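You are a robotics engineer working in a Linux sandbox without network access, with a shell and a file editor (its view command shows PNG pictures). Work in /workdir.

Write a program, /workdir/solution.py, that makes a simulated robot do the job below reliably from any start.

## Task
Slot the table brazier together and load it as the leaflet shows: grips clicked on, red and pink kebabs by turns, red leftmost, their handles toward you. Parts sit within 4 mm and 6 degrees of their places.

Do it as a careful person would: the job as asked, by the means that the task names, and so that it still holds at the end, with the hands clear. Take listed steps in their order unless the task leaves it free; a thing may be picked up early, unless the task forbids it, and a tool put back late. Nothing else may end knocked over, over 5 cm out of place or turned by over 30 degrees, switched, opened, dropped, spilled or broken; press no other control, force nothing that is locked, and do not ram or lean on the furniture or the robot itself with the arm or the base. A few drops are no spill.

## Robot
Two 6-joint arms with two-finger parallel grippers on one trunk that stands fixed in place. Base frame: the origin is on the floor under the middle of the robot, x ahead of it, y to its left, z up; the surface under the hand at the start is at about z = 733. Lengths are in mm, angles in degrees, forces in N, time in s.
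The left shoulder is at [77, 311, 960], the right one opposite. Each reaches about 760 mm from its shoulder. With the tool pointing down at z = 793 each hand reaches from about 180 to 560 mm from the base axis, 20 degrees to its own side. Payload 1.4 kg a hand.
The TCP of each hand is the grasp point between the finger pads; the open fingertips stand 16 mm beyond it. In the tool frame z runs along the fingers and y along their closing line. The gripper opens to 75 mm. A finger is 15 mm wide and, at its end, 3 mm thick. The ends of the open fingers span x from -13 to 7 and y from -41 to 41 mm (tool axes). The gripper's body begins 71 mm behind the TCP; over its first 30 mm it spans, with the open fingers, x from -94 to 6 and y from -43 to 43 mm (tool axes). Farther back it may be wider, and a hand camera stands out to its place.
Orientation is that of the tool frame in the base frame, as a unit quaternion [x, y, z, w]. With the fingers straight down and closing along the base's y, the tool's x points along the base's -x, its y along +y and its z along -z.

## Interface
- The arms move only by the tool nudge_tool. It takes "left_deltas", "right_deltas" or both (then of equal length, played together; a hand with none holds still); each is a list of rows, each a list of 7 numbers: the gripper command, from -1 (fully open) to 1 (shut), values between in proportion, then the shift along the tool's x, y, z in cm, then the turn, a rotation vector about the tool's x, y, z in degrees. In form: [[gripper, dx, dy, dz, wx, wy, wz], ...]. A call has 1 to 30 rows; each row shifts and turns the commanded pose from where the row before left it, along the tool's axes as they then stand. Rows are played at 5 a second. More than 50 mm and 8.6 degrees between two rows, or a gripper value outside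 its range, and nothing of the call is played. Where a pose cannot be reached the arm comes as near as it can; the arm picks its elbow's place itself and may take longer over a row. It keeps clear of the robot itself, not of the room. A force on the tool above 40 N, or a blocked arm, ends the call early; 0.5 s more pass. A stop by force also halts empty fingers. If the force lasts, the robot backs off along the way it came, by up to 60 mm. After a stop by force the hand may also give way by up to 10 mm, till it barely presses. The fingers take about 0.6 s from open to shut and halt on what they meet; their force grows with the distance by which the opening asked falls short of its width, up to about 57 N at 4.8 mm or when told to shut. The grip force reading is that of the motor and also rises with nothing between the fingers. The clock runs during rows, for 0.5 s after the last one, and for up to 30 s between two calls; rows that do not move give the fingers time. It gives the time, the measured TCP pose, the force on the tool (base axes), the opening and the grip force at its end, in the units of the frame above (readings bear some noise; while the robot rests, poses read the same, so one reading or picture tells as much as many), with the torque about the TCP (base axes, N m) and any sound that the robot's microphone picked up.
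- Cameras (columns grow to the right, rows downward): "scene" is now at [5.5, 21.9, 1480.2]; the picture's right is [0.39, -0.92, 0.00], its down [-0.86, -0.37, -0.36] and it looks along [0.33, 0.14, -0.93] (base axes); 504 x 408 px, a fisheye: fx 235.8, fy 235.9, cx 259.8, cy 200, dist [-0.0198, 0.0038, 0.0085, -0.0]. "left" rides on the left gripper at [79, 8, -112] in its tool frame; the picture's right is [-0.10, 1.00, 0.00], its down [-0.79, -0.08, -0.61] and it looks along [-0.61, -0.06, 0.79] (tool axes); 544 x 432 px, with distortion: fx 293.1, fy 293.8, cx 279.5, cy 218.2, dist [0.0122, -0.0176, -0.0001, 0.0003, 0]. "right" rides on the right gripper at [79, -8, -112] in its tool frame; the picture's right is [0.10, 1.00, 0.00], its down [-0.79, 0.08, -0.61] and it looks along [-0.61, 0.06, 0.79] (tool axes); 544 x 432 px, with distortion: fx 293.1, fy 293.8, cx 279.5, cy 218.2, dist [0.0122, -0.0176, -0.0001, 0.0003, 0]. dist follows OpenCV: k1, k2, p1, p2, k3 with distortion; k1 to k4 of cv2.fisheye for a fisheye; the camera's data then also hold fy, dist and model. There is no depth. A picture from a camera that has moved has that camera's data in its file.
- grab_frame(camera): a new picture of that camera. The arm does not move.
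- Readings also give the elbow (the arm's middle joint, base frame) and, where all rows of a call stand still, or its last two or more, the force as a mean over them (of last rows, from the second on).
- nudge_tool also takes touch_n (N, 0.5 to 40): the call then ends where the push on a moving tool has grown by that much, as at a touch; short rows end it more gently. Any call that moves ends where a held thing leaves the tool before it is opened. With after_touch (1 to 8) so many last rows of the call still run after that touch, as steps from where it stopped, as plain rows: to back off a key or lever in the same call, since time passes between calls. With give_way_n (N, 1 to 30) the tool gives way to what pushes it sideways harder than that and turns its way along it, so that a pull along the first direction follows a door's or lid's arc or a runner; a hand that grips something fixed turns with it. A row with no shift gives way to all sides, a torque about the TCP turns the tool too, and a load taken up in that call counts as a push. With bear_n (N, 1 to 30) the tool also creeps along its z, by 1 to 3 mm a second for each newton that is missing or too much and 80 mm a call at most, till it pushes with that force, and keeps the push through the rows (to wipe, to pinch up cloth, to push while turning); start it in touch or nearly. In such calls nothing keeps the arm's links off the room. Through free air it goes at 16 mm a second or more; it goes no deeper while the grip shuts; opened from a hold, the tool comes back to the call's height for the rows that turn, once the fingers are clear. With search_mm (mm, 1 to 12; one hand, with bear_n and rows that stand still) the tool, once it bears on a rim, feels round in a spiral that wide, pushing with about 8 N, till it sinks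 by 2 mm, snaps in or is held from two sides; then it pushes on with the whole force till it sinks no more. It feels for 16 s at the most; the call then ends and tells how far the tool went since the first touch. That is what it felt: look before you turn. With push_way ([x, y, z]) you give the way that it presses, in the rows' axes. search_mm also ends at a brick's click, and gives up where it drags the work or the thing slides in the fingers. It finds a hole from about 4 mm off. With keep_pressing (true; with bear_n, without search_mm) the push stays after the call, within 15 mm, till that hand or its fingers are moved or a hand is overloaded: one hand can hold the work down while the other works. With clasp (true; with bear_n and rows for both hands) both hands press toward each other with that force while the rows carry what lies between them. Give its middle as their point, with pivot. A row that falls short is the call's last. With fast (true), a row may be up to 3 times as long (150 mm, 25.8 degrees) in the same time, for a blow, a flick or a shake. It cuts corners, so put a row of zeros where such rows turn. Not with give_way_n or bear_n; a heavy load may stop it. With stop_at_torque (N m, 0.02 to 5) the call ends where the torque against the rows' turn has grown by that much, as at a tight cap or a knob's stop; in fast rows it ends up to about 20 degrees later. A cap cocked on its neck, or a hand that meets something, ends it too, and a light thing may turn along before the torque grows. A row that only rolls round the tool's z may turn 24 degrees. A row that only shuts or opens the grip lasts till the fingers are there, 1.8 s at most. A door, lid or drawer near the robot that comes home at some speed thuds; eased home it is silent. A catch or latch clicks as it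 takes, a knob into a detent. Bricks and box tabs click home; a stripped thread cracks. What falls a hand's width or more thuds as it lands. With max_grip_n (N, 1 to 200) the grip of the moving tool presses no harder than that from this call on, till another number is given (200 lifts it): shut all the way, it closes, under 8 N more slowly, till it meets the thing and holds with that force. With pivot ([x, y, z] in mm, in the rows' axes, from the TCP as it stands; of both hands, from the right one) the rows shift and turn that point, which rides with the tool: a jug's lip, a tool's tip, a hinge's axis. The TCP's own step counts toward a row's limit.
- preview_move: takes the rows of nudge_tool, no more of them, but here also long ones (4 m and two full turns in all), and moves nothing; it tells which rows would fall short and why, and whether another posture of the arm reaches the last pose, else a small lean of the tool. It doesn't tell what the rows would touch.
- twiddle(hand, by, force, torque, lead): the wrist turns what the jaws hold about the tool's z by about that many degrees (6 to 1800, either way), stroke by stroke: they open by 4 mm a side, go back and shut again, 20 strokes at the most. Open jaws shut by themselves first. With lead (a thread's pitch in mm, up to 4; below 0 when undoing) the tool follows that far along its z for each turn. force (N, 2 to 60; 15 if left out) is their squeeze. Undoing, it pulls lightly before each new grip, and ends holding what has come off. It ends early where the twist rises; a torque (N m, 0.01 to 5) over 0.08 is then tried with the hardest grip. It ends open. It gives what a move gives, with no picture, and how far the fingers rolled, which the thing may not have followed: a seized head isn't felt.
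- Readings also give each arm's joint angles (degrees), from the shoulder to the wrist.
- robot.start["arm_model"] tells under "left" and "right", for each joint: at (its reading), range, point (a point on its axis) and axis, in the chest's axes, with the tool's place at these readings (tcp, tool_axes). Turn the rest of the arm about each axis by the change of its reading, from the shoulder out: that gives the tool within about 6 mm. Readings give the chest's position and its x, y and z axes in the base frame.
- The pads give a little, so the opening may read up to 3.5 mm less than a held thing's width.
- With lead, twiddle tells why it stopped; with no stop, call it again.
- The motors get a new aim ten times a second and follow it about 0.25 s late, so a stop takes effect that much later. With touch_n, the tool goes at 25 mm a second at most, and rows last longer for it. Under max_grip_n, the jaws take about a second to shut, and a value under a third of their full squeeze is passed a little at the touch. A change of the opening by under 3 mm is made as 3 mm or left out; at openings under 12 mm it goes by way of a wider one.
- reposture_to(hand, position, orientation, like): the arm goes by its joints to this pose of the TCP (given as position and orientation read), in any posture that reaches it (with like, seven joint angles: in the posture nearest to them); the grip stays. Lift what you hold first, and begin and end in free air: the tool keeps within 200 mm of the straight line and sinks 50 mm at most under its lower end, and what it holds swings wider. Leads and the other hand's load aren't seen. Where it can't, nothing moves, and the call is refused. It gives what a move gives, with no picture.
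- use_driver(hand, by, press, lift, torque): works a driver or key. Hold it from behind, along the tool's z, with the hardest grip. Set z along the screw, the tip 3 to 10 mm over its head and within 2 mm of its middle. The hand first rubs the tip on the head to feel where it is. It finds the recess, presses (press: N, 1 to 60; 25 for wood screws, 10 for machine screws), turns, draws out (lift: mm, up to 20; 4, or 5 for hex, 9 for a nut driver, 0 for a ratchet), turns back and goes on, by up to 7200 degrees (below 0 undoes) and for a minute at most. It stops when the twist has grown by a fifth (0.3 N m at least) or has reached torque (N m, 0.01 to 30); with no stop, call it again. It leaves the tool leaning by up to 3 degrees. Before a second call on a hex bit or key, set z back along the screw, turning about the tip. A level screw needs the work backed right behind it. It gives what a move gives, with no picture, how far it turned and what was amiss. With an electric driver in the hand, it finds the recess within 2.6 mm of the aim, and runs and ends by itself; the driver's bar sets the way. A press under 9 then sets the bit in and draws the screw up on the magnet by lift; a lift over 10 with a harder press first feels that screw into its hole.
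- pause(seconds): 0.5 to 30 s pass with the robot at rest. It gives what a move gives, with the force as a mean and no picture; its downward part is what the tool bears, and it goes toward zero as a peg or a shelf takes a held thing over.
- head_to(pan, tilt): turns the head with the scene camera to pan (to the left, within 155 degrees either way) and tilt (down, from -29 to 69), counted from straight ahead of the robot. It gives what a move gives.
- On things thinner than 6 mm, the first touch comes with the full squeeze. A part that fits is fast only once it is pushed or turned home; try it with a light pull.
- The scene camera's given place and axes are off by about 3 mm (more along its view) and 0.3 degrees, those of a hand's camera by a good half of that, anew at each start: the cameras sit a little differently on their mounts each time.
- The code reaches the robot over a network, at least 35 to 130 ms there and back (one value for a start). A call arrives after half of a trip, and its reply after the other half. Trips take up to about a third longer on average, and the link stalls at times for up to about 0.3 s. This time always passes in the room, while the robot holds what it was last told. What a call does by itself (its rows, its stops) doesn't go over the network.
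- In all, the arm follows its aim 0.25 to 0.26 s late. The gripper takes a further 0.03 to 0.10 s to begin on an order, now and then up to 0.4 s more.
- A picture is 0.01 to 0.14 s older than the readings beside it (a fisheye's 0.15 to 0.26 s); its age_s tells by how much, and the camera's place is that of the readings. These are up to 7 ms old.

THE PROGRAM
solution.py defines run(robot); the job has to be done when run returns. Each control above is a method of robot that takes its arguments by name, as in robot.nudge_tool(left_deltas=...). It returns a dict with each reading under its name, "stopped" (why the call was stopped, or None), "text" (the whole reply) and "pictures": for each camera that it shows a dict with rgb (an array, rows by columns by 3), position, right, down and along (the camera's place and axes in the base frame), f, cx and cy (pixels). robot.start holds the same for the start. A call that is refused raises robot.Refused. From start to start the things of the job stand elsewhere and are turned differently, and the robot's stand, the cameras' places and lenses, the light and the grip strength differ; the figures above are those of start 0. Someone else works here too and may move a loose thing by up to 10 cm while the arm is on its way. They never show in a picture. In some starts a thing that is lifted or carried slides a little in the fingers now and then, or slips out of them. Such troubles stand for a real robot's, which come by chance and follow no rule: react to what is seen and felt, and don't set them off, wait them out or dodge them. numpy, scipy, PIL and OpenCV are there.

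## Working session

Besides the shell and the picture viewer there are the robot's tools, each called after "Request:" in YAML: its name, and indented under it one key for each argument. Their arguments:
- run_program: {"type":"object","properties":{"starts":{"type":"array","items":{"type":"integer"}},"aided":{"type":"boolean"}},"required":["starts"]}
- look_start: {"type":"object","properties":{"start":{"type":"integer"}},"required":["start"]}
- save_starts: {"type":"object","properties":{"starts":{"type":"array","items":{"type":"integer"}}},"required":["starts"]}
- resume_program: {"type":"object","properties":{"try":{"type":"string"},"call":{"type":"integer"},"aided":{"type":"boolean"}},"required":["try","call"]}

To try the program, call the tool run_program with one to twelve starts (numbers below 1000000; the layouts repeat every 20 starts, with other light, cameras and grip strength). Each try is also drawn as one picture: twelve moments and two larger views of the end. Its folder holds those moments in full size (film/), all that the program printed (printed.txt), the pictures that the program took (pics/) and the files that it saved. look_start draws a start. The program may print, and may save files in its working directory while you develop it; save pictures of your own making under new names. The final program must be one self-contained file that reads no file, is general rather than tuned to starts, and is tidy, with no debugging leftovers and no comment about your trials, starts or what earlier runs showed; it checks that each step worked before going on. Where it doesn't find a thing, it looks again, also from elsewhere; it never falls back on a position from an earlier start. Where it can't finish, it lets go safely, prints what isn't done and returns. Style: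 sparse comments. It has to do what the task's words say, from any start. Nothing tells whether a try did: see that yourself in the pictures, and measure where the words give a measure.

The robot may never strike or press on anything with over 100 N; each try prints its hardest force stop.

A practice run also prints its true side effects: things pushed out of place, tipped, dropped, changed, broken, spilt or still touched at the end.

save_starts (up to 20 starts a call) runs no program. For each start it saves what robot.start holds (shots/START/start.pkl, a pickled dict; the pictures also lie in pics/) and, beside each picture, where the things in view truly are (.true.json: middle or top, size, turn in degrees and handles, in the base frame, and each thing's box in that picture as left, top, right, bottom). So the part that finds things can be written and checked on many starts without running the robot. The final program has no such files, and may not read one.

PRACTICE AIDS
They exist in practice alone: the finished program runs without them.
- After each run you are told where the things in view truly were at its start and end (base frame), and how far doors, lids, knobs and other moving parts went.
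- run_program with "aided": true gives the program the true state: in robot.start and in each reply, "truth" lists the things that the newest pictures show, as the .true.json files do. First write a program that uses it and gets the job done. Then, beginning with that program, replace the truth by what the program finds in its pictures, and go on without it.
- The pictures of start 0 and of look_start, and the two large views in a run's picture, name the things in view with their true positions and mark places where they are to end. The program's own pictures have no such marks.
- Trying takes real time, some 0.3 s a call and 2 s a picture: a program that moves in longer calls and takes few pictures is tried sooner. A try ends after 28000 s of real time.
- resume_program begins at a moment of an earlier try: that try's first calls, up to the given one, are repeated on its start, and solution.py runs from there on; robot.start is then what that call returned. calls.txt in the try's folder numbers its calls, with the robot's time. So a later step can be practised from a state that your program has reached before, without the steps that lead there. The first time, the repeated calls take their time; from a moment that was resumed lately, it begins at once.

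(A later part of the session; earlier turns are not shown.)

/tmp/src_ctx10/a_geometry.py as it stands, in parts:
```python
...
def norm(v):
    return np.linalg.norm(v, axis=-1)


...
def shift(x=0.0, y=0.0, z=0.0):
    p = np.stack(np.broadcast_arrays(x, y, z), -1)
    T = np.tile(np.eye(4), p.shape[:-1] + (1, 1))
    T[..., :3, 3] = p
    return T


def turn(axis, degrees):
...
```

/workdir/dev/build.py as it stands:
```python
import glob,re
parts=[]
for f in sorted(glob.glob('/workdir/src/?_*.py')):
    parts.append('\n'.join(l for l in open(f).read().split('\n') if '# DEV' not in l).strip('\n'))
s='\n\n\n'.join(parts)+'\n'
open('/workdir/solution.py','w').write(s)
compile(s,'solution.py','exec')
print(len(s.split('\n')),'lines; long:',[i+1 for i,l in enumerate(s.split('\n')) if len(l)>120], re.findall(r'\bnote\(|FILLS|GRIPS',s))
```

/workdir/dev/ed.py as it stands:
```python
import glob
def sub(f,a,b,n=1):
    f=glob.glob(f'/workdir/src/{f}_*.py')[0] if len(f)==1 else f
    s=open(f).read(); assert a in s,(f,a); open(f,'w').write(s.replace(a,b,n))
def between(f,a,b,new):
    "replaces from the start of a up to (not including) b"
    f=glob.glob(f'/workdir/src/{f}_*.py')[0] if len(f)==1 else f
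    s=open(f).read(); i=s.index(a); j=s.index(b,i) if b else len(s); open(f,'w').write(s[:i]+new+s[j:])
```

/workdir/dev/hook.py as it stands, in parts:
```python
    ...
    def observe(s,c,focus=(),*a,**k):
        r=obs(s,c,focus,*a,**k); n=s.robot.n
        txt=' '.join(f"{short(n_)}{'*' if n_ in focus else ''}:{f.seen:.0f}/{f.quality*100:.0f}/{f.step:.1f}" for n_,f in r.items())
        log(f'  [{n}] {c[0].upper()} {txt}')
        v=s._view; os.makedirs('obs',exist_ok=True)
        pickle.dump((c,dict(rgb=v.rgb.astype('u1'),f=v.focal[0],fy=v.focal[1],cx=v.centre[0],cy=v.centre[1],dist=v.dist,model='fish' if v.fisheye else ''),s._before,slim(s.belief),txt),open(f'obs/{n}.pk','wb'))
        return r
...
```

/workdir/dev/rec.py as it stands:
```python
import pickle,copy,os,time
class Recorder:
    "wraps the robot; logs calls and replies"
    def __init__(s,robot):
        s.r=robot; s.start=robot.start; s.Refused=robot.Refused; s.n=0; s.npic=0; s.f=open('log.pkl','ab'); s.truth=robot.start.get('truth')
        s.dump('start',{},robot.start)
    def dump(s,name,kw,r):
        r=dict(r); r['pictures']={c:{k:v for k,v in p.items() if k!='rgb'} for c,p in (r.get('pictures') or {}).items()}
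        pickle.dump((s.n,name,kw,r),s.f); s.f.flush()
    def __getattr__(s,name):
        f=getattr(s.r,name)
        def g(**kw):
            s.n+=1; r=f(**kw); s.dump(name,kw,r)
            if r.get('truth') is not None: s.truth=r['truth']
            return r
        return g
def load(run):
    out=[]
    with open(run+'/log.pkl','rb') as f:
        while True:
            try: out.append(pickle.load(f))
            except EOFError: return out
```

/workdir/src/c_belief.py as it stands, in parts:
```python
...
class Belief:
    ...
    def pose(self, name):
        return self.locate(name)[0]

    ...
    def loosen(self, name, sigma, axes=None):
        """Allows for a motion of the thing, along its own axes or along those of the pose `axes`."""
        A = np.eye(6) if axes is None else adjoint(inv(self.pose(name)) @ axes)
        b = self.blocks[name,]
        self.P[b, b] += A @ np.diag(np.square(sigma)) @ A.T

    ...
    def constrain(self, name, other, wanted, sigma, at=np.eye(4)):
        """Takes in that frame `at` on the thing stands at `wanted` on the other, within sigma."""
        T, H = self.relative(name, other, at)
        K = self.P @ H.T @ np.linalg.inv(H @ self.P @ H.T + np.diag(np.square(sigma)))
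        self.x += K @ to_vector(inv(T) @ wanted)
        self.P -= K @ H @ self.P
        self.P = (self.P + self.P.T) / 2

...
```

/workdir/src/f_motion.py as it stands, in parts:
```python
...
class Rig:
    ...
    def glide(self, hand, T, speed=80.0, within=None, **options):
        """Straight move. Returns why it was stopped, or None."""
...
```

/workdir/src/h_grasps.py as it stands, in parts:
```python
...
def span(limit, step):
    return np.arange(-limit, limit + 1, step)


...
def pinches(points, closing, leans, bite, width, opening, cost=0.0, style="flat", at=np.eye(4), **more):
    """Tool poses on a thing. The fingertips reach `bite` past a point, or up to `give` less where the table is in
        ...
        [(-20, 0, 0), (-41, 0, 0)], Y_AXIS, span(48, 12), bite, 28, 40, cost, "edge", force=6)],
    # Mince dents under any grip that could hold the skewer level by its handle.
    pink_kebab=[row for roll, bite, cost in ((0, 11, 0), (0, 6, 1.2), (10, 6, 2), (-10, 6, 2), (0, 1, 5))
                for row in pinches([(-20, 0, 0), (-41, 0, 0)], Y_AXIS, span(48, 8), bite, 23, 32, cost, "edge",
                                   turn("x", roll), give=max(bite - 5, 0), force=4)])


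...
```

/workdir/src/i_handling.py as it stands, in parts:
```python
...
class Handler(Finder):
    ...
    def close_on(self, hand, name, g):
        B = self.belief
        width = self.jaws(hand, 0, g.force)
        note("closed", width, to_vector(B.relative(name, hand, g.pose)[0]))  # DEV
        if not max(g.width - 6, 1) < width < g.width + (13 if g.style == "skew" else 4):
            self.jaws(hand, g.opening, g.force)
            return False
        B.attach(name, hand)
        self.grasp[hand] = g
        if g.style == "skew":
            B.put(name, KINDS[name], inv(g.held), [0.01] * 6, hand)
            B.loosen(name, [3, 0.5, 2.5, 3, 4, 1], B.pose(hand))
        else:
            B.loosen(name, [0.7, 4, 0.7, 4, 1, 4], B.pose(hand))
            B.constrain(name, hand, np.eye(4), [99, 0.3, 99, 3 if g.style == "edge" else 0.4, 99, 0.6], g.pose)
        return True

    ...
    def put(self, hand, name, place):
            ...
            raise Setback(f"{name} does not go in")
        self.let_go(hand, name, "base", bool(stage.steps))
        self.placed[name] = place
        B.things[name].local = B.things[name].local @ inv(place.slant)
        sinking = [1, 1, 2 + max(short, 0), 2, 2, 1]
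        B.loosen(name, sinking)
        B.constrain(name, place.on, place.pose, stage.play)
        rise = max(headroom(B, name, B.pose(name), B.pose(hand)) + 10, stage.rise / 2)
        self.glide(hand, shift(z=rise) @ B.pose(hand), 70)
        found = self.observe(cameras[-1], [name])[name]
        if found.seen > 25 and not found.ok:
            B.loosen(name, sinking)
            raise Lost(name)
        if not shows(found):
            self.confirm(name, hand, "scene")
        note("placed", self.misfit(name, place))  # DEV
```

```bash
cd /workdir/dev; python3 - <<'EOF'
from ed import *
sub('h','''    # Mince dents under any grip that could hold the skewer level by its handle.
    pink_kebab=[row for roll, bite, cost in ((0, 11, 0), (0, 6, 1.2), (10, 6, 2), (-10, 6, 2), (0, 1, 5))
                for row in pinches([(-20, 0, 0), (-41, 0, 0)], Y_AXIS, span(48, 8), bite, 23, 32, cost, "edge",
                                   turn("x", roll), give=max(bite - 5, 0), force=4)])
''','''    # Mince dents under any grip that could hold the skewer level by its handle. It rolls square to the pads.
    pink_kebab=[(turn("x", roll) @ pose, *rest)
                for roll, bite, cost in ((0, 11, 0), (0, 6, 1.2), (10, 6, 2), (-10, 6, 2), (0, 1, 5))
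                for pose, *rest in pinches([(-20, 0, 0), (-41, 0, 0)], Y_AXIS, span(48, 8), bite, 23, 32, cost, "edge",
                                           give=max(bite - 5, 0), force=4)])
''')
sub('i','''            B.loosen(name, [0.7, 4, 0.7, 4, 1, 4], B.pose(hand))
            B.constrain(name, hand, np.eye(4), [99, 0.3, 99, 3 if g.style == "edge" else 0.4, 99, 0.6], g.pose)
''','''            B.things[name].local = B.things[name].local @ g.pose @ inv(g.held)
            B.loosen(name, [0.7, 4, 0.7, 4, 1, 4], B.pose(hand))
            B.constrain(name, hand, np.eye(4), [99, 0.3, 99, 3 if g.style == "edge" else 0.4, 99, 0.6], g.held)
''')
EOF
cd /workdir; cat src/c_belief.py | sed -n 60,189p; cat dev/go.sh; cat dev/driver.py
```

```text
        """Allows for an error of the arm that holds only near its present posture."""
        self.fade((hand, "quirk"), self.quirk_share(hand, self.joints[hand]), size * QUIRK_SIZE)
        self.quirky[hand] = self.joints[hand]

    def held(self, hand):
        return [name for name, thing in self.things.items() if thing.parent == hand]

    def torques(self, hand, joints, links=True):
        """Torque on the joints from pressing down, from what the hand holds and perhaps from the arm itself, N m."""
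        frames = chain(hand, joints)
        origin = [f[..., :3, 3] for f in frames]
        masses = [(1, 1.0, (origin[1] + origin[2]) / 2), (2, 1.2, (origin[2] + origin[3]) / 2),
                  (3, 0.6, origin[4]), (5, 0.7, carry(frames[6], [(-38, 0, -95)])[..., 0, :])] * links
        masses.append((5, -self.pressing[hand] / 9.81, carry(frames[6], [(0, 0, 10)])[..., 0, :]))
        for name in self.held(hand):
            thing = self.things[name]
            mass, point = MASS.get(thing.kind, (0, (0, 0, 0)))
            masses.append((5, mass, carry(frames[6] @ thing.local, [point])[..., 0, :]))
        out = np.zeros_like(joints)
        for k in range(1, 6):
            axis = frames[k][..., :3, "xyz".index(LINKS[k][0])]
            for link, mass, p in masses:
                if link >= k:
                    lever = p - origin[k]
                    out[..., k] += 0.00981 * mass * (lever[..., 0] * axis[..., 1] - lever[..., 1] * axis[..., 0])
        return out

    def joint_error(self, hand, joints):
        torque = self.torques(hand, joints)[..., 1:5]
        error = self.quirk_share(hand, joints) * self.value(hand, "quirk")
        error += self.value(hand, "zero") + self.value(hand, "play")
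        error[..., 1:5] += torque * (SAG + self.value(hand, "sag"))
        return error, torque

    def stand(self, hand):
        return shift(*shoulder(hand)) @ from_vector(self.value(hand, "stand")) @ shift(*-shoulder(hand))

    def true_tool(self, hand, joints):
        return self.stand(hand) @ forward(hand, joints + self.joint_error(hand, joints)[0])

    def solve(self, hand, T):
        """Motor angles that put the tool truly at T, and the degrees to spare."""
        true, stretch = backward(hand, inv(self.stand(hand)) @ T)
        joints = true - self.joint_error(hand, true)[0]
        joints = true - self.joint_error(hand, joints)[0]
        limit = np.minimum(joints - LIMITS[0], LIMITS[1] - joints).min(-1)
        return joints, np.minimum(limit, stretch / 2)

    def locate(self, name):
        """Pose of a hand, camera or thing, and how it moves with the state."""
        G = np.zeros((6, len(self.x)))
        if name is None:
            return np.eye(4), G
        if name in HANDS:
            error, torque = self.joint_error(name, self.joints[name])
            frames = self.stand(name) @ np.array(chain(name, self.joints[name] + error))
            twists = np.column_stack([adjoint(f)[:, 3 + "xyz".index(link[0])] for f, link in zip(frames, LINKS)])
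            G[:, self.blocks[name, "zero"]] = G[:, self.blocks[name, "play"]] = twists
            G[:, self.blocks[name, "quirk"]] = twists * self.quirk_share(name, self.joints[name])
            G[:, self.blocks[name, "sag"]] = twists[:, 1:5] * torque
            G[:, self.blocks[name, "stand"]] = adjoint(shift(*frames[0][:3, 3]))
            return frames[6], G
        if name in self.things:
            parent, local, key = self.things[name].parent, self.things[name].local, (name,)
        else:
            parent, local, key = name[0] if name[0] in HANDS else None, self.mounts[name[0]], name
        T, G = self.locate(parent)
        T = T @ local
        G[:, self.blocks[key]] += adjoint(T @ shift(*self.value(*key)[:3]))
        return T @ from_vector(self.value(*key)), G

    def pose(self, name):
        return self.locate(name)[0]

    def shape(self, name):
        if name in HANDS:
            return hand_shape(name, round(4 * self.opening[name]) / 4)
        return SHAPES[self.things[name].kind]

    def named(self, *kinds):
        return [name for name, thing in self.things.items() if thing.kind in kinds]

    def put(self, name, kind, T, sigma, parent=None):
        """Starts a thing afresh at T (given in the parent's frame), with deviations along its own axes."""
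        self.things[name] = SimpleNamespace(kind=kind, parent=parent, local=np.array(T))
        self.renew((name,), sigma)

    def attach(self, name, parent):
        (T, G), (F, H), b = self.locate(name), self.locate(parent), self.blocks[name,]
        A = np.eye(len(self.x))
        A[b] = adjoint(inv(T)) @ (G - H)
        self.P = A @ self.P @ A.T
        self.x[b] = 0
        self.things[name].parent, self.things[name].local = parent, inv(F) @ T

    def loosen(self, name, sigma, axes=None):
        """Allows for a motion of the thing, along its own axes or along those of the pose `axes`."""
        A = np.eye(6) if axes is None else adjoint(inv(self.pose(name)) @ axes)
        b = self.blocks[name,]
        self.P[b, b] += A @ np.diag(np.square(sigma)) @ A.T

    def relative(self, name, other, at=np.eye(4)):
        """Pose of `name` seen from `other`, and its Jacobian along the axes of `at` on `name`."""
        (T, G), (F, H) = self.locate(name), self.locate(other)
        return inv(F) @ T @ at, adjoint(inv(T @ at)) @ (G - H)

    def spread(self, name, other=None, at=np.eye(4)):
        H = self.relative(name, other, at)[1]
        return np.sqrt(np.maximum(np.diag(H @ self.P @ H.T), 0))

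    def constrain(self, name, other, wanted, sigma, at=np.eye(4)):
        """Takes in that frame `at` on the thing stands at `wanted` on the other, within sigma."""
        T, H = self.relative(name, other, at)
        K = self.P @ H.T @ np.linalg.inv(H @ self.P @ H.T + np.diag(np.square(sigma)))
        self.x += K @ to_vector(inv(T) @ wanted)
        self.P -= K @ H @ self.P
        self.P = (self.P + self.P.T) / 2

    def solids(self, names, near=None, reach=0.0):
        """Face planes of the named things' solids, perhaps only of things near some points."""
        parts = []
        for name in names:
            T, s = self.pose(name), self.shape(name)
            if near is None or norm(near - carry(T, [s.middle])).min() < s.radius + reach:
                parts.append((s.planes @ inv(T), s.counts, s.colours, np.full(len(s.counts), name)))
        if not parts:
            return None
        planes, counts, colours, owners = (np.concatenate(column) for column in zip(*parts))
        return SimpleNamespace(planes=planes, starts=np.cumsum(counts) - counts, counts=counts, colours=colours,
                               owners=owners)
#!/bin/bash
# usage: go.sh [run ck [steps]]  -> writes the dev driver as solution.py
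cd /workdir; cp dev/driver.py solution.py
if [ -n "$2" ]; then sed -i "s/^RESUME=None/RESUME=('$(basename runs/$1*)',$2)/" solution.py; fi
if [ -n "$3" ]; then sed -i "s/^STEPS=999/STEPS=$3/" solution.py; fi
grep -E "^(RESUME|STEPS)" solution.py
if [ -n "$DROPS" ]; then sed -i "s/^DROPS={}/DROPS=dict($DROPS)/" solution.py; grep ^DROPS solution.py; fi

if [ -n "$TOPPLE" ]; then sed -i "s/^TOPPLE={}/TOPPLE=dict($TOPPLE)/" solution.py; grep ^TOPPLE solution.py; fi
if [ -n "$OFFSET" ]; then sed -i "s/^OFFSET={}/OFFSET=dict($OFFSET)/" solution.py; grep ^OFFSET solution.py; fi
if [ -n "$UNTIL" ]; then sed -i "s/^UNTIL=99/UNTIL=$UNTIL/" solution.py; grep ^UNTIL solution.py; fi
import sys,os; sys.path[:0]=['/workdir/src','/workdir/dev']
import traceback
from j_job import *
from hook import *
notes(); watch(Watcher)
RESUME=None
STEPS=999
DROPS={}
TOPPLE={}
OFFSET={}
UNTIL=99
class Dev(Job):
    steps=0; doom=None; tested=set(); dice=np.random.default_rng(int(os.getcwd().split('start')[-1])+1000*int(os.getcwd().split('/')[-1][:3]))
    def step(s):
        checkpoint(s,' '.join(map(short,list(s.placed)[-1:]))+f" clock {s.reply['clock']:.0f} "+(errs(s.belief,s.robot.truth) if s.robot.truth else ''))
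        Dev.steps+=1
        if Dev.steps>STEPS or len(s.placed)>=UNTIL: raise KeyboardInterrupt
        return Job.step(s)
    def seize(s,hand,name,g):
        Dev.doom=None; Job.seize(s,hand,name,g)
        if name not in Dev.tested and Dev.dice.random()<DROPS.get(KINDS[name],0):
            Dev.doom=30. if Dev.dice.random()<0.3 else Dev.dice.uniform(80,380)
        Dev.tested.add(name)
    def carry_on(s,hand,name,due):
        if KINDS[name] in TOPPLE and s.belief.things[name].parent:
            ang=TOPPLE.pop(KINDS[name]); B=s.belief; sh=B.shape(name); local=inv(B.relative(name,hand)[0])
            x,y,a=Dev.dice.uniform((230,-150,0),(560,520,360),(8000,3)).T
            rest=shift(x,y)@turn('z',a); P=shift(z=8)@grounded(sh,rest@turn('x',ang))
            room=floor_room(B,set(B.things)-{name},carry(grounded(sh,rest@turn('x',90)),sh.skin)).min(1)
            ok=np.argsort(-room*((B.solve(hand,P@local)[1]>5)&(B.solve(hand,shift(z=90)@P@local)[1]>5)))[:200]
            k=next(k for k in ok if clearance(B,hand,P[k]@local)>1)
            s.go(hand,shift(z=60)@P[k]@local); s.glide(hand,P[k]@local); log('    TOPPLE',to_vector(P[k]))
            s.jaws(hand,70); s.glide(hand,shift(z=80)@B.pose(hand)); s.jaws(hand,0,6); raise Setback('toppled')
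        return Job.carry_on(s,hand,name,due)
    def put(s,hand,name,place):
        if KINDS[name] not in OFFSET: return Job.put(s,hand,name,place)
        p=copy.copy(place); p.pose=place.pose@shift(*OFFSET.pop(KINDS[name])); log('    OFFSET',name)
        Job.put(s,hand,name,p); s.placed[name]=place
    def play(s,hand,commands,**o):
        B=s.belief
        if Dev.doom is not None and B.held(hand) and commands.any():
            P=forward(hand,commands); way=np.r_[0,np.cumsum(gap(P[:-1],P[1:])[0])]
            if way[-1]>Dev.doom:
                k=int(np.searchsorted(way,Dev.doom)); Dev.doom=None
                Job.play(s,hand,commands[:k+1],**o); s.command[hand]=commands[k]; s.aim[hand]=B.joints[hand]
                log('    DROP',B.held(hand),centre(B,B.held(hand)[0]))
                s.jaws(hand,min(75,B.opening[hand]+30)); s.jaws(hand,0,6)
                return 'the held thing left the tool'
            Dev.doom-=way[-1]
        return Job.play(s,hand,commands,**o)
def run(robot):
    R=Dev(Recorder(robot))
    if RESUME: restore(R,*RESUME)
    try: R.work()
    except KeyboardInterrupt: pass
    except Exception: log(traceback.format_exc())
    checkpoint(R,'end')
```

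```bash
cd /workdir; UNTIL=13 bash dev/go.sh 055_start214 425
```

```text
RESUME=('055_start214',425)
STEPS=999
UNTIL=13
```

Request:
resume_program:
  try: "055_start214"
  call: 425
  aided: true

```text
start 214: the program ran to its end; ended at 759 s after 21 calls; force stops 0; side effects: none; picture: runs/057_start214/film.png
truly, at the start (base frame, mm): brazier base middle [507.0, 110.0, 747.0], turned -88.0 degrees; brazier end plate middle [550.0, 430.0, 801.0], turned -90.0 degrees; notched side plate middle [440.0, 430.0, 776.0], turned -90.0 degrees; brazier end plate middle [605.0, 430.0, 801.0], turned -90.0 degrees; notched side plate middle [495.0, 430.0, 776.0], turned -90.0 degrees; coal grate middle [337.0, 403.0, 749.0], turned -88.0 degrees; charcoal briquette middle [317.0, 172.0, 749.0], turned 111.0 degrees; charcoal briquette middle [330.0, -14.0, 749.0], turned 30.0 degrees; lamb cube kebab middle [495.0, -148.0, 751.0], turned -92.0 degrees; minced kebab middle [492.0, -242.0, 751.0], turned -92.0 degrees; lamb cube kebab middle [493.0, -195.0, 751.0], turned -92.0 degrees; minced kebab middle [488.0, -383.0, 751.0], turned -92.0 degrees; lamb cube kebab middle [489.0, -336.0, 751.0], turned -92.0 degrees; minced kebab middle [491.0, -289.0, 751.0], turned -92.0 degrees; wooden carrying grip middle [304.0, -167.0, 739.0], turned 66.0 degrees; wooden carrying grip middle [281.0, -275.0, 746.0], turned -63.0 degrees
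truly, at the end (base frame, mm): brazier base middle [498.0, 83.0, 747.0], turned -76.0 degrees; brazier end plate middle [469.0, 201.0, 803.0], turned 14.0 degrees; notched side plate middle [435.0, 68.0, 808.0], turned 104.0 degrees; brazier end plate middle [527.0, -35.0, 803.0], turned -166.0 degrees; notched side plate middle [561.0, 98.0, 808.0], turned 104.0 degrees; coal grate middle [500.0, 84.0, 791.0], turned -76.0 degrees; charcoal briquette middle [514.0, 15.0, 795.0], turned 103.0 degrees; charcoal briquette middle [481.0, 148.0, 795.0], turned -76.0 degrees; lamb cube kebab middle [459.0, 94.0, 839.0], turned -76.0 degrees; minced kebab middle [452.0, 126.0, 843.0], turned -71.0 degrees; lamb cube kebab middle [442.0, 166.0, 839.0], turned -76.0 degrees; lamb cube kebab middle [478.0, 19.0, 839.0], turned -77.0 degrees; minced kebab middle [491.0, -289.0, 751.0], turned -92.0 degrees; wooden carrying grip middle [527.0, -35.0, 863.0], turned -166.0 degrees; wooden carrying grip middle [469.0, 201.0, 863.0], turned 13.0 degrees; leaflet middle [767.0, 56.0, 866.0], turned -94.0 degrees
```

```bash
cd /workdir/dev; cat > kt.py <<'EOF'
from rec import load
import numpy as np, sys, glob
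from scipy.spatial.transform import Rotation as R
L=load(glob.glob('/workdir/runs/'+sys.argv[1]+'*')[0]); lo=int(sys.argv[2]); hi=int(sys.argv[3]); hand=sys.argv[4]; word=sys.argv[5] if len(sys.argv)>5 else 'minced'
for n,name,kw,r in L:
    if lo<=n<=hi and r.get('truth') and hand+'_position' in r:
        p=np.array(r[hand+'_position']); y=R.from_quat(r[hand+'_orientation']).as_matrix()[:,1]
        t=min([t for t in r['truth'] if word in t['name']],key=lambda t:np.linalg.norm(np.array(t['centre'])-p))
        print(n,name[:5],p,'roll %.1f'%np.degrees(np.arcsin(y[2])),'w',r[hand+'_grip_width'],t['centre'],t['yaw'],'tilt',t['tilt'],t['foot_top_z'])
EOF
python3 kt.py 057 425 450 left; python3 lg.py 057_start214 -p
```

```text
426 nudge [ 142.1  418.9 1003.1] roll 0.1 w 4.1 [289.0, -139.0, 746.0] -68.0 tilt 90 [733.0, 760.0]
427 nudge [ 141.6  419.3 1003.2] roll 0.1 w 32.1 [289.0, -139.0, 746.0] -68.0 tilt 90 [733.0, 760.0]
428 nudge [ 286.2 -162.1  807.4] roll -3.0 w 32.1 [289.0, -139.0, 746.0] -68.0 tilt 90 [733.0, 760.0]
430 nudge [ 285.1 -162.   788.1] roll -2.6 w 32.1 [289.0, -139.0, 746.0] -68.0 tilt 90 [733.0, 760.0]
431 nudge [ 285.6 -166.1  775.2] roll -2.4 w 32.1 [289.0, -139.0, 746.0] -68.0 tilt 90 [733.0, 760.0]
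432 nudge [ 286.5 -166.7  774.6] roll -2.7 w 22.5 [290.0, -139.0, 746.0] -158.0 tilt 89 [733.0, 760.0]
433 nudge [ 288.3 -166.   814.8] roll -2.6 w 22.4 [290.0, -139.0, 785.0] -164.0 tilt 89 [771.0, 799.0]
435 nudge [462.2 134.1 910.7] roll -24.8 w 22.4 [451.0, 129.0, 888.0] -85.0 tilt 68 [863.0, 913.0]
437 nudge [462.  134.1 910.7] roll -24.8 w 22.4 [451.0, 129.0, 888.0] -85.0 tilt 68 [863.0, 913.0]
438 nudge [460.5 132.4 881.4] roll -24.6 w 22.4 [450.0, 128.0, 859.0] -83.0 tilt 68 [835.0, 883.0]
441 nudge [459.5 133.  881.3] roll -25.1 w 22.4 [450.0, 129.0, 857.0] -77.0 tilt 68 [838.0, 877.0]
442 nudge [461.6 132.7 864.4] roll -25.5 w 22.4 [451.0, 128.0, 843.0] -76.0 tilt 68 [825.0, 861.0]
443 nudge [461.7 132.2 864.8] roll -25.5 w 22.4 [451.0, 128.0, 843.0] -76.0 tilt 68 [825.0, 861.0]
444 nudge [463.4 132.2 864.8] roll -25.4 w 32.5 [451.0, 128.0, 842.0] -76.0 tilt 50 [823.0, 862.0]
445 nudge [465.3 131.6 897. ] roll -25.4 w 32.3 [452.0, 126.0, 843.0] -71.0 tilt 90 [829.0, 857.0]
CK 425 r3 clock 720 g1:246/1/1 p3:5/45 t=0
  choose ('left', 'pink_kebab3') edge [-24.1 0. 14.4 0. 164. 0. ] 8.4
  [429] L T:17/94/0.6 p2:10/98/0.2 p3*:17/79/0.3
  at grasp [0.5 -0.1 0.2]
  closed 22.5 [1.1 -0.9 -0.7 -0.1 0.1 -0. ]
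  [434] L T:17/95/1.5 p2:10/91/0.6 p3*:16/75/1.1
  in hand 22.4 [1.1 0.2 2. -0.6 -3.4 0.8]
CK 434 r3 clock 739 g1:246/1/1 p3:6/5 t=17
  put pink_kebab3 left ('pink_kebab', 0) [3.4 2.4]
  [436] L S1:67/93/1.7 g1:17/85/1.1 g2:19/94/0.4 p3*:17/74/0.5 B*:3/99/0.3
  blind [-0. -2.6 18.4 -20.7 0.3 0. ]
  [439] L S1:78/89/1.7 g1:18/81/1.1 E2:15/89/1.0 p3*:22/83/0.8 B*:3/100/1.3
  [440] R r1:27/87/0.8 r2:15/62/0.3 S1:26/86/0.5 p3*:24/76/1.8 B*:6/100/0.3
  mouth [-1.1 -2.5 18.8 -20.5 2.1 -0.5] [0.3 0.4 0.5 1.5 0.2 0.2]
  down [0.9 -2.6 2. -21.5 0.1 -0.2] [1. -0.5 1.1]
  [446] R r1:27/94/0.4 r2:21/74/0.4 S1:26/91/0.5 p3*:23/73/1.1
  placed [0.1 -0.4 0.3 -0. -0.1 0.3]
CK 446 p3 clock 759 p3:4/40 t=48
CK 446 end t=48
```

```bash
cd /workdir/dev; python3 - <<'EOF'
from ed import *
sub('i','''        self.glide(hand, shift(z=rise) @ B.pose(hand), 70)
        found = self.observe(cameras[-1], [name])[name]
''','''        aside = 1.3 * (B.pose(name) @ place.slant)[:2, 2] * rise
        self.glide(hand, shift(*aside, rise) @ B.pose(hand), 70)
        found = self.observe(cameras[-1], [name])[name]
''')
EOF
cd /workdir;  UNTIL=13 bash dev/go.sh 055_start214 425
```

```text
RESUME=('055_start214',425)
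STEPS=999
UNTIL=13
```

Request:
resume_program:
  try: "055_start214"
  call: 425
  aided: true

```text
start 214: the program ran to its end; ended at 760 s after 22 calls; force stops 0; side effects: none; picture: runs/058_start214/film.png
truly, at the start (base frame, mm): brazier base middle [507.0, 110.0, 747.0], turned -88.0 degrees; brazier end plate middle [550.0, 430.0, 801.0], turned -90.0 degrees; notched side plate middle [440.0, 430.0, 776.0], turned -90.0 degrees; brazier end plate middle [605.0, 430.0, 801.0], turned -90.0 degrees; notched side plate middle [495.0, 430.0, 776.0], turned -90.0 degrees; coal grate middle [337.0, 403.0, 749.0], turned -88.0 degrees; charcoal briquette middle [317.0, 172.0, 749.0], turned 111.0 degrees; charcoal briquette middle [330.0, -14.0, 749.0], turned 30.0 degrees; lamb cube kebab middle [495.0, -148.0, 751.0], turned -92.0 degrees; minced kebab middle [492.0, -242.0, 751.0], turned -92.0 degrees; lamb cube kebab middle [493.0, -195.0, 751.0], turned -92.0 degrees; minced kebab middle [488.0, -383.0, 751.0], turned -92.0 degrees; lamb cube kebab middle [489.0, -336.0, 751.0], turned -92.0 degrees; minced kebab middle [491.0, -289.0, 751.0], turned -92.0 degrees; wooden carrying grip middle [304.0, -167.0, 739.0], turned 66.0 degrees; wooden carrying grip middle [281.0, -275.0, 746.0], turned -63.0 degrees
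truly, at the end (base frame, mm): brazier base middle [498.0, 83.0, 747.0], turned -76.0 degrees; brazier end plate middle [469.0, 201.0, 803.0], turned 14.0 degrees; notched side plate middle [435.0, 68.0, 808.0], turned 104.0 degrees; brazier end plate middle [527.0, -35.0, 803.0], turned -166.0 degrees; notched side plate middle [561.0, 98.0, 808.0], turned 104.0 degrees; coal grate middle [500.0, 84.0, 791.0], turned -76.0 degrees; charcoal briquette middle [514.0, 15.0, 795.0], turned 103.0 degrees; charcoal briquette middle [481.0, 148.0, 795.0], turned -76.0 degrees; lamb cube kebab middle [459.0, 94.0, 839.0], turned -76.0 degrees; minced kebab middle [453.0, 131.0, 839.0], turned -76.0 degrees; lamb cube kebab middle [441.0, 166.0, 839.0], turned -76.0 degrees; lamb cube kebab middle [478.0, 19.0, 839.0], turned -77.0 degrees; minced kebab middle [491.0, -289.0, 751.0], turned -92.0 degrees; wooden carrying grip middle [527.0, -35.0, 863.0], turned -166.0 degrees; wooden carrying grip middle [469.0, 201.0, 863.0], turned 13.0 degrees; leaflet middle [767.0, 56.0, 866.0], turned -94.0 degrees
```

```bash
cd /workdir/dev; python3 kt.py 058 432 450 left; python3 lg.py 058_start214 -p; grep -n "aside = " ../src/i_handling.py; head -8 ../solution.py
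```

```text
432 nudge [ 285.2 -165.8  774.2] roll -2.6 w 32.1 [289.0, -139.0, 746.0] -68.0 tilt 90 [733.0, 760.0]
433 nudge [ 285.4 -167.1  774.5] roll -2.4 w 23.9 [290.0, -139.0, 746.0] -158.0 tilt 90 [733.0, 760.0]
434 nudge [ 286.8 -166.5  814.9] roll -2.5 w 23.9 [290.0, -139.0, 786.0] 164.0 tilt 90 [772.0, 800.0]
436 nudge [461.2 131.3 908.6] roll -23.7 w 23.9 [451.0, 127.0, 885.0] -76.0 tilt 69 [866.0, 903.0]
438 nudge [461.1 131.3 908.6] roll -23.7 w 23.9 [451.0, 127.0, 885.0] -76.0 tilt 69 [866.0, 903.0]
439 nudge [461.8 132.4 878.6] roll -23.4 w 23.9 [451.0, 128.0, 856.0] -76.0 tilt 70 [838.0, 874.0]
442 nudge [461.9 134.3 879.9] roll -23.7 w 23.9 [451.0, 129.0, 857.0] -78.0 tilt 69 [839.0, 876.0]
443 nudge [463.4 133.1 864.3] roll -24.4 w 23.9 [453.0, 128.0, 843.0] -77.0 tilt 69 [825.0, 860.0]
444 nudge [463.2 132.4 864.9] roll -24.3 w 23.9 [453.0, 128.0, 843.0] -77.0 tilt 70 [825.0, 861.0]
445 nudge [464.  132.1 866. ] roll -24.3 w 32.1 [453.0, 129.0, 843.0] -77.0 tilt 61 [824.0, 862.0]
446 nudge [462.  145.  899.7] roll -24.2 w 31.9 [453.0, 131.0, 839.0] -76.0 tilt 0 [825.0, 853.0]
CK 425 r3 clock 720 g1:246/1/1 p3:5/45 t=0
  choose ('left', 'pink_kebab3') edge [-24.1 0. 14.4 0. 164. 0. ] 8.4
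  [429] L T:17/93/0.6 p2:11/97/0.2 p3*:17/78/0.2
  at grasp [0.1 0.2 -0.6]
  closed 23.9 [1. 0.2 -0.6 0.1 0. -0.1]
  [435] L T:17/93/1.6 p2:10/94/0.2 p3*:19/70/1.3
  in hand 23.9 [1.7 0. -0.4 -0. -0.3 0.1]
CK 435 r3 clock 740 g1:246/1/1 p3:4/83 t=17
  put pink_kebab3 left ('pink_kebab', 0) [3.1 2.5]
  [437] L S1:66/94/1.4 g1:17/84/1.0 g2:19/94/0.5 p3*:18/77/1.7 B*:0/0/0.0
  blind [0.4 -1.5 18.1 -20.7 0.1 0.1]
  [440] L S1:80/84/2.2 g2:16/87/0.6 g1:17/66/1.1 p3*:21/86/0.4 B*:3/89/0.1
  [441] R r1:27/81/0.8 r2:13/94/0.4 S1:27/88/0.4 p3*:25/81/0.5 B*:6/95/0.2
  mouth [-0.8 -2.6 17.1 -20.5 -0.6 0.3] [0.3 0.8 0.4 1.5 0.3 0.8]
  down [0.7 -2.8 2.7 -21.5 0.1 -0.1] [1. -0.8 1.7]
  [447] R r1:27/81/0.3 r2:21/80/0.4 S1:26/85/0.7 p3*:23/88/1.1
  placed [1.5 -0.2 0.2 -0.6 -0.1 0.3]
CK 447 p3 clock 760 t=49
CK 447 end t=49
278:        aside = 1.3 * (B.pose(name) @ place.slant)[:2, 2] * rise
import sys,os; sys.path[:0]=['/workdir/src','/workdir/dev']
import traceback
from j_job import *
from hook import *
notes(); watch(Watcher)
RESUME=('055_start214',425)
STEPS=999
DROPS={}
```

```bash
cd /workdir; cat dev/m20.sh; awk 'length>120 && !/# DEV/ {print FILENAME": "FNR}' src/*.py; time bash dev/m20.sh 2>&1 | tail -30
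```

```text
(OMP_NUM_THREADS=1 timeout 550 python3 t9.py 0 1 2 3 4 5 6 7 8 9 > /tmp/a.txt 2>&1 &  OMP_NUM_THREADS=1 timeout 550 python3 t9.py 10 11 12 13 14 15 16 17 18 19 > /tmp/b.txt 2>&1; wait); cat /tmp/a.txt /tmp/b.txt | cut -c1-200
python3.13: can't open file '/workdir/t9.py': [Errno 2] No such file or directory
python3.13: can't open file '/workdir/t9.py': [Errno 2] No such file or directory
real	0m0.022s
user	0m0.029s
sys	0m0.013s
```

```bash
cd /workdir/dev; time bash m20.sh 2>&1 | tail -45
```

```text
0 [484.1  69.8] 2 L_L0 LR1 L0 L1 L0 L0 L1 RL0 RL1 R0 R1 R2 R0 R1 R2  calls 322 pics 109 17s
1 [467.2 -65.8] 0 R_R_R_R_L0 LR1 L0 L1 L0 L0 R1 R0 LR1 R0 R1 R2 R0 R1 R2  calls 348 pics 115 33s
2 [463.9  14. ] 9 R_L0 LR1 L0 L1 L_L0 L0 R1 R0 LR1 R0 R1 R2 R0 R1 R2  calls 327 pics 109 19s
3 [497.6  75.2] 5 L_L0 LR1 L0 L1 L0 L0 L1 RL0 R_LR1 R0 R1 R2 R0 R1 R2  calls 334 pics 113 19s
4 [480.8  82.4] 4 R_L0 LR1 L0 L1 L0 L0 L1 R_RL0 R_LR1 L0 R1 R2 R0 R1 R2  calls 359 pics 117 25s
5 [475.2  13.2] -1 R_L0 LR1 L0 L1 L0 L0 R1 RL0 RL1 R0 R1 R2 R0 R1 R2  calls 340 pics 109 18s
6 [488.  82.] -1 L0 LR1 L0 L1 L0 L0 L1 RL0 RL1 L0 R1 R2 R0 R1 R2  calls 313 pics 107 15s
7 [469.2 121.4] 12 L_L_L0 L1 L0 L1 L0 L0 L_L1 L_RL0 R_LR1 L0 R1 R2 R0 R1 R2  calls 369 pics 119 34s
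8 [487.5  15.9] 2 R_L0 LR1 L0 L1 L0 L0 R1 RL0 LR1 R0 R1 R2 R0 R1 R2  calls 325 pics 109 17s
9 [483.6  47.4] 2 R_L_R_L0 LR1 L0 L1 L0 L0 R1 RL0 R_LR1 R0 R1 R2 R0 R1 R2  calls 376 pics 119 29s
10 [463.5  87.9] 2 L_L0 L1 L0 L1 L0 L0 L1 RL0 LR1 L0 R1 R2 R0 R1 R2  calls 296 pics 105 18s
11 [496.8  77.4] 5 L_L_L0 LR1 L0 L1 L0 L0 L1 L0 LR1 R0 R1 R2 R0 R1 R2  calls 329 pics 109 26s
12 [425.9  25.1] 12 L_L_L0 LR1 L0 L1 L_L0 L0 L_R1 RL0 R_LR1 R0 R1 R2 R0 R1 R2  calls 376 pics 123 37s
13 [483.8  76.2] 4 L_L0 LR1 L0 L1 L0 L0 L1 L0 R_LR1 R0 R1 R2 R0 R1 R2  calls 314 pics 109 24s
14 [500.3  85.8] 7 L_L0 L1 L0 L1 L0 L0 L1 L0 RL1 L0 R1 R2 R0 R1 R2  calls 319 pics 101 16s
15 [492.4  60. ] 13 L_L_L_L0 LR1 L0 L1 L0 L0 L1 RL0 R1 R0 R1 R2 R0 R1 R2  calls 358 pics 109 19s
16 [482.5  42.4] 1 R_L_LRL0 LR1 L0 L1 L0 L0 R1 L0 R1 R0 R1 R2 R0 R1 R2  calls 339 pics 113 27s
17 [491.  90.] 4 LRL0 LR1 L0 L1 L0 L0 L1 L_RL0 R_LR1 L0 R1 R2 R0 R1 R2  calls 369 pics 123 22s
18 [468.5  10.4] 0 L_R_L_L_L_L0 LR1 L0 L1 L0 L0 R1 RL0 R1 R0 R1 R2 R0 R1 R2  calls 368 pics 119 36s
19 [487.2  42.7] 2 R_L_L0 LR1 L0 L1 L0 L0 R1 RL0 R1 R0 R1 R2 R0 R1 R2  calls 326 pics 109 25s
real	4m11.105s
user	7m50.810s
sys	0m3.930s
```

```bash
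cd /workdir; cp -r src bak/src_ctx18a; python3 dev/build.py && cp solution.py bak/solution_ctx18a.py; DROPS="pink_kebab=0.5,red_kebab=0.25" bash dev/go.sh
```

```text
2787 lines; long: [] []
RESUME=None
STEPS=999
DROPS=dict(pink_kebab=0.5,red_kebab=0.25)
```

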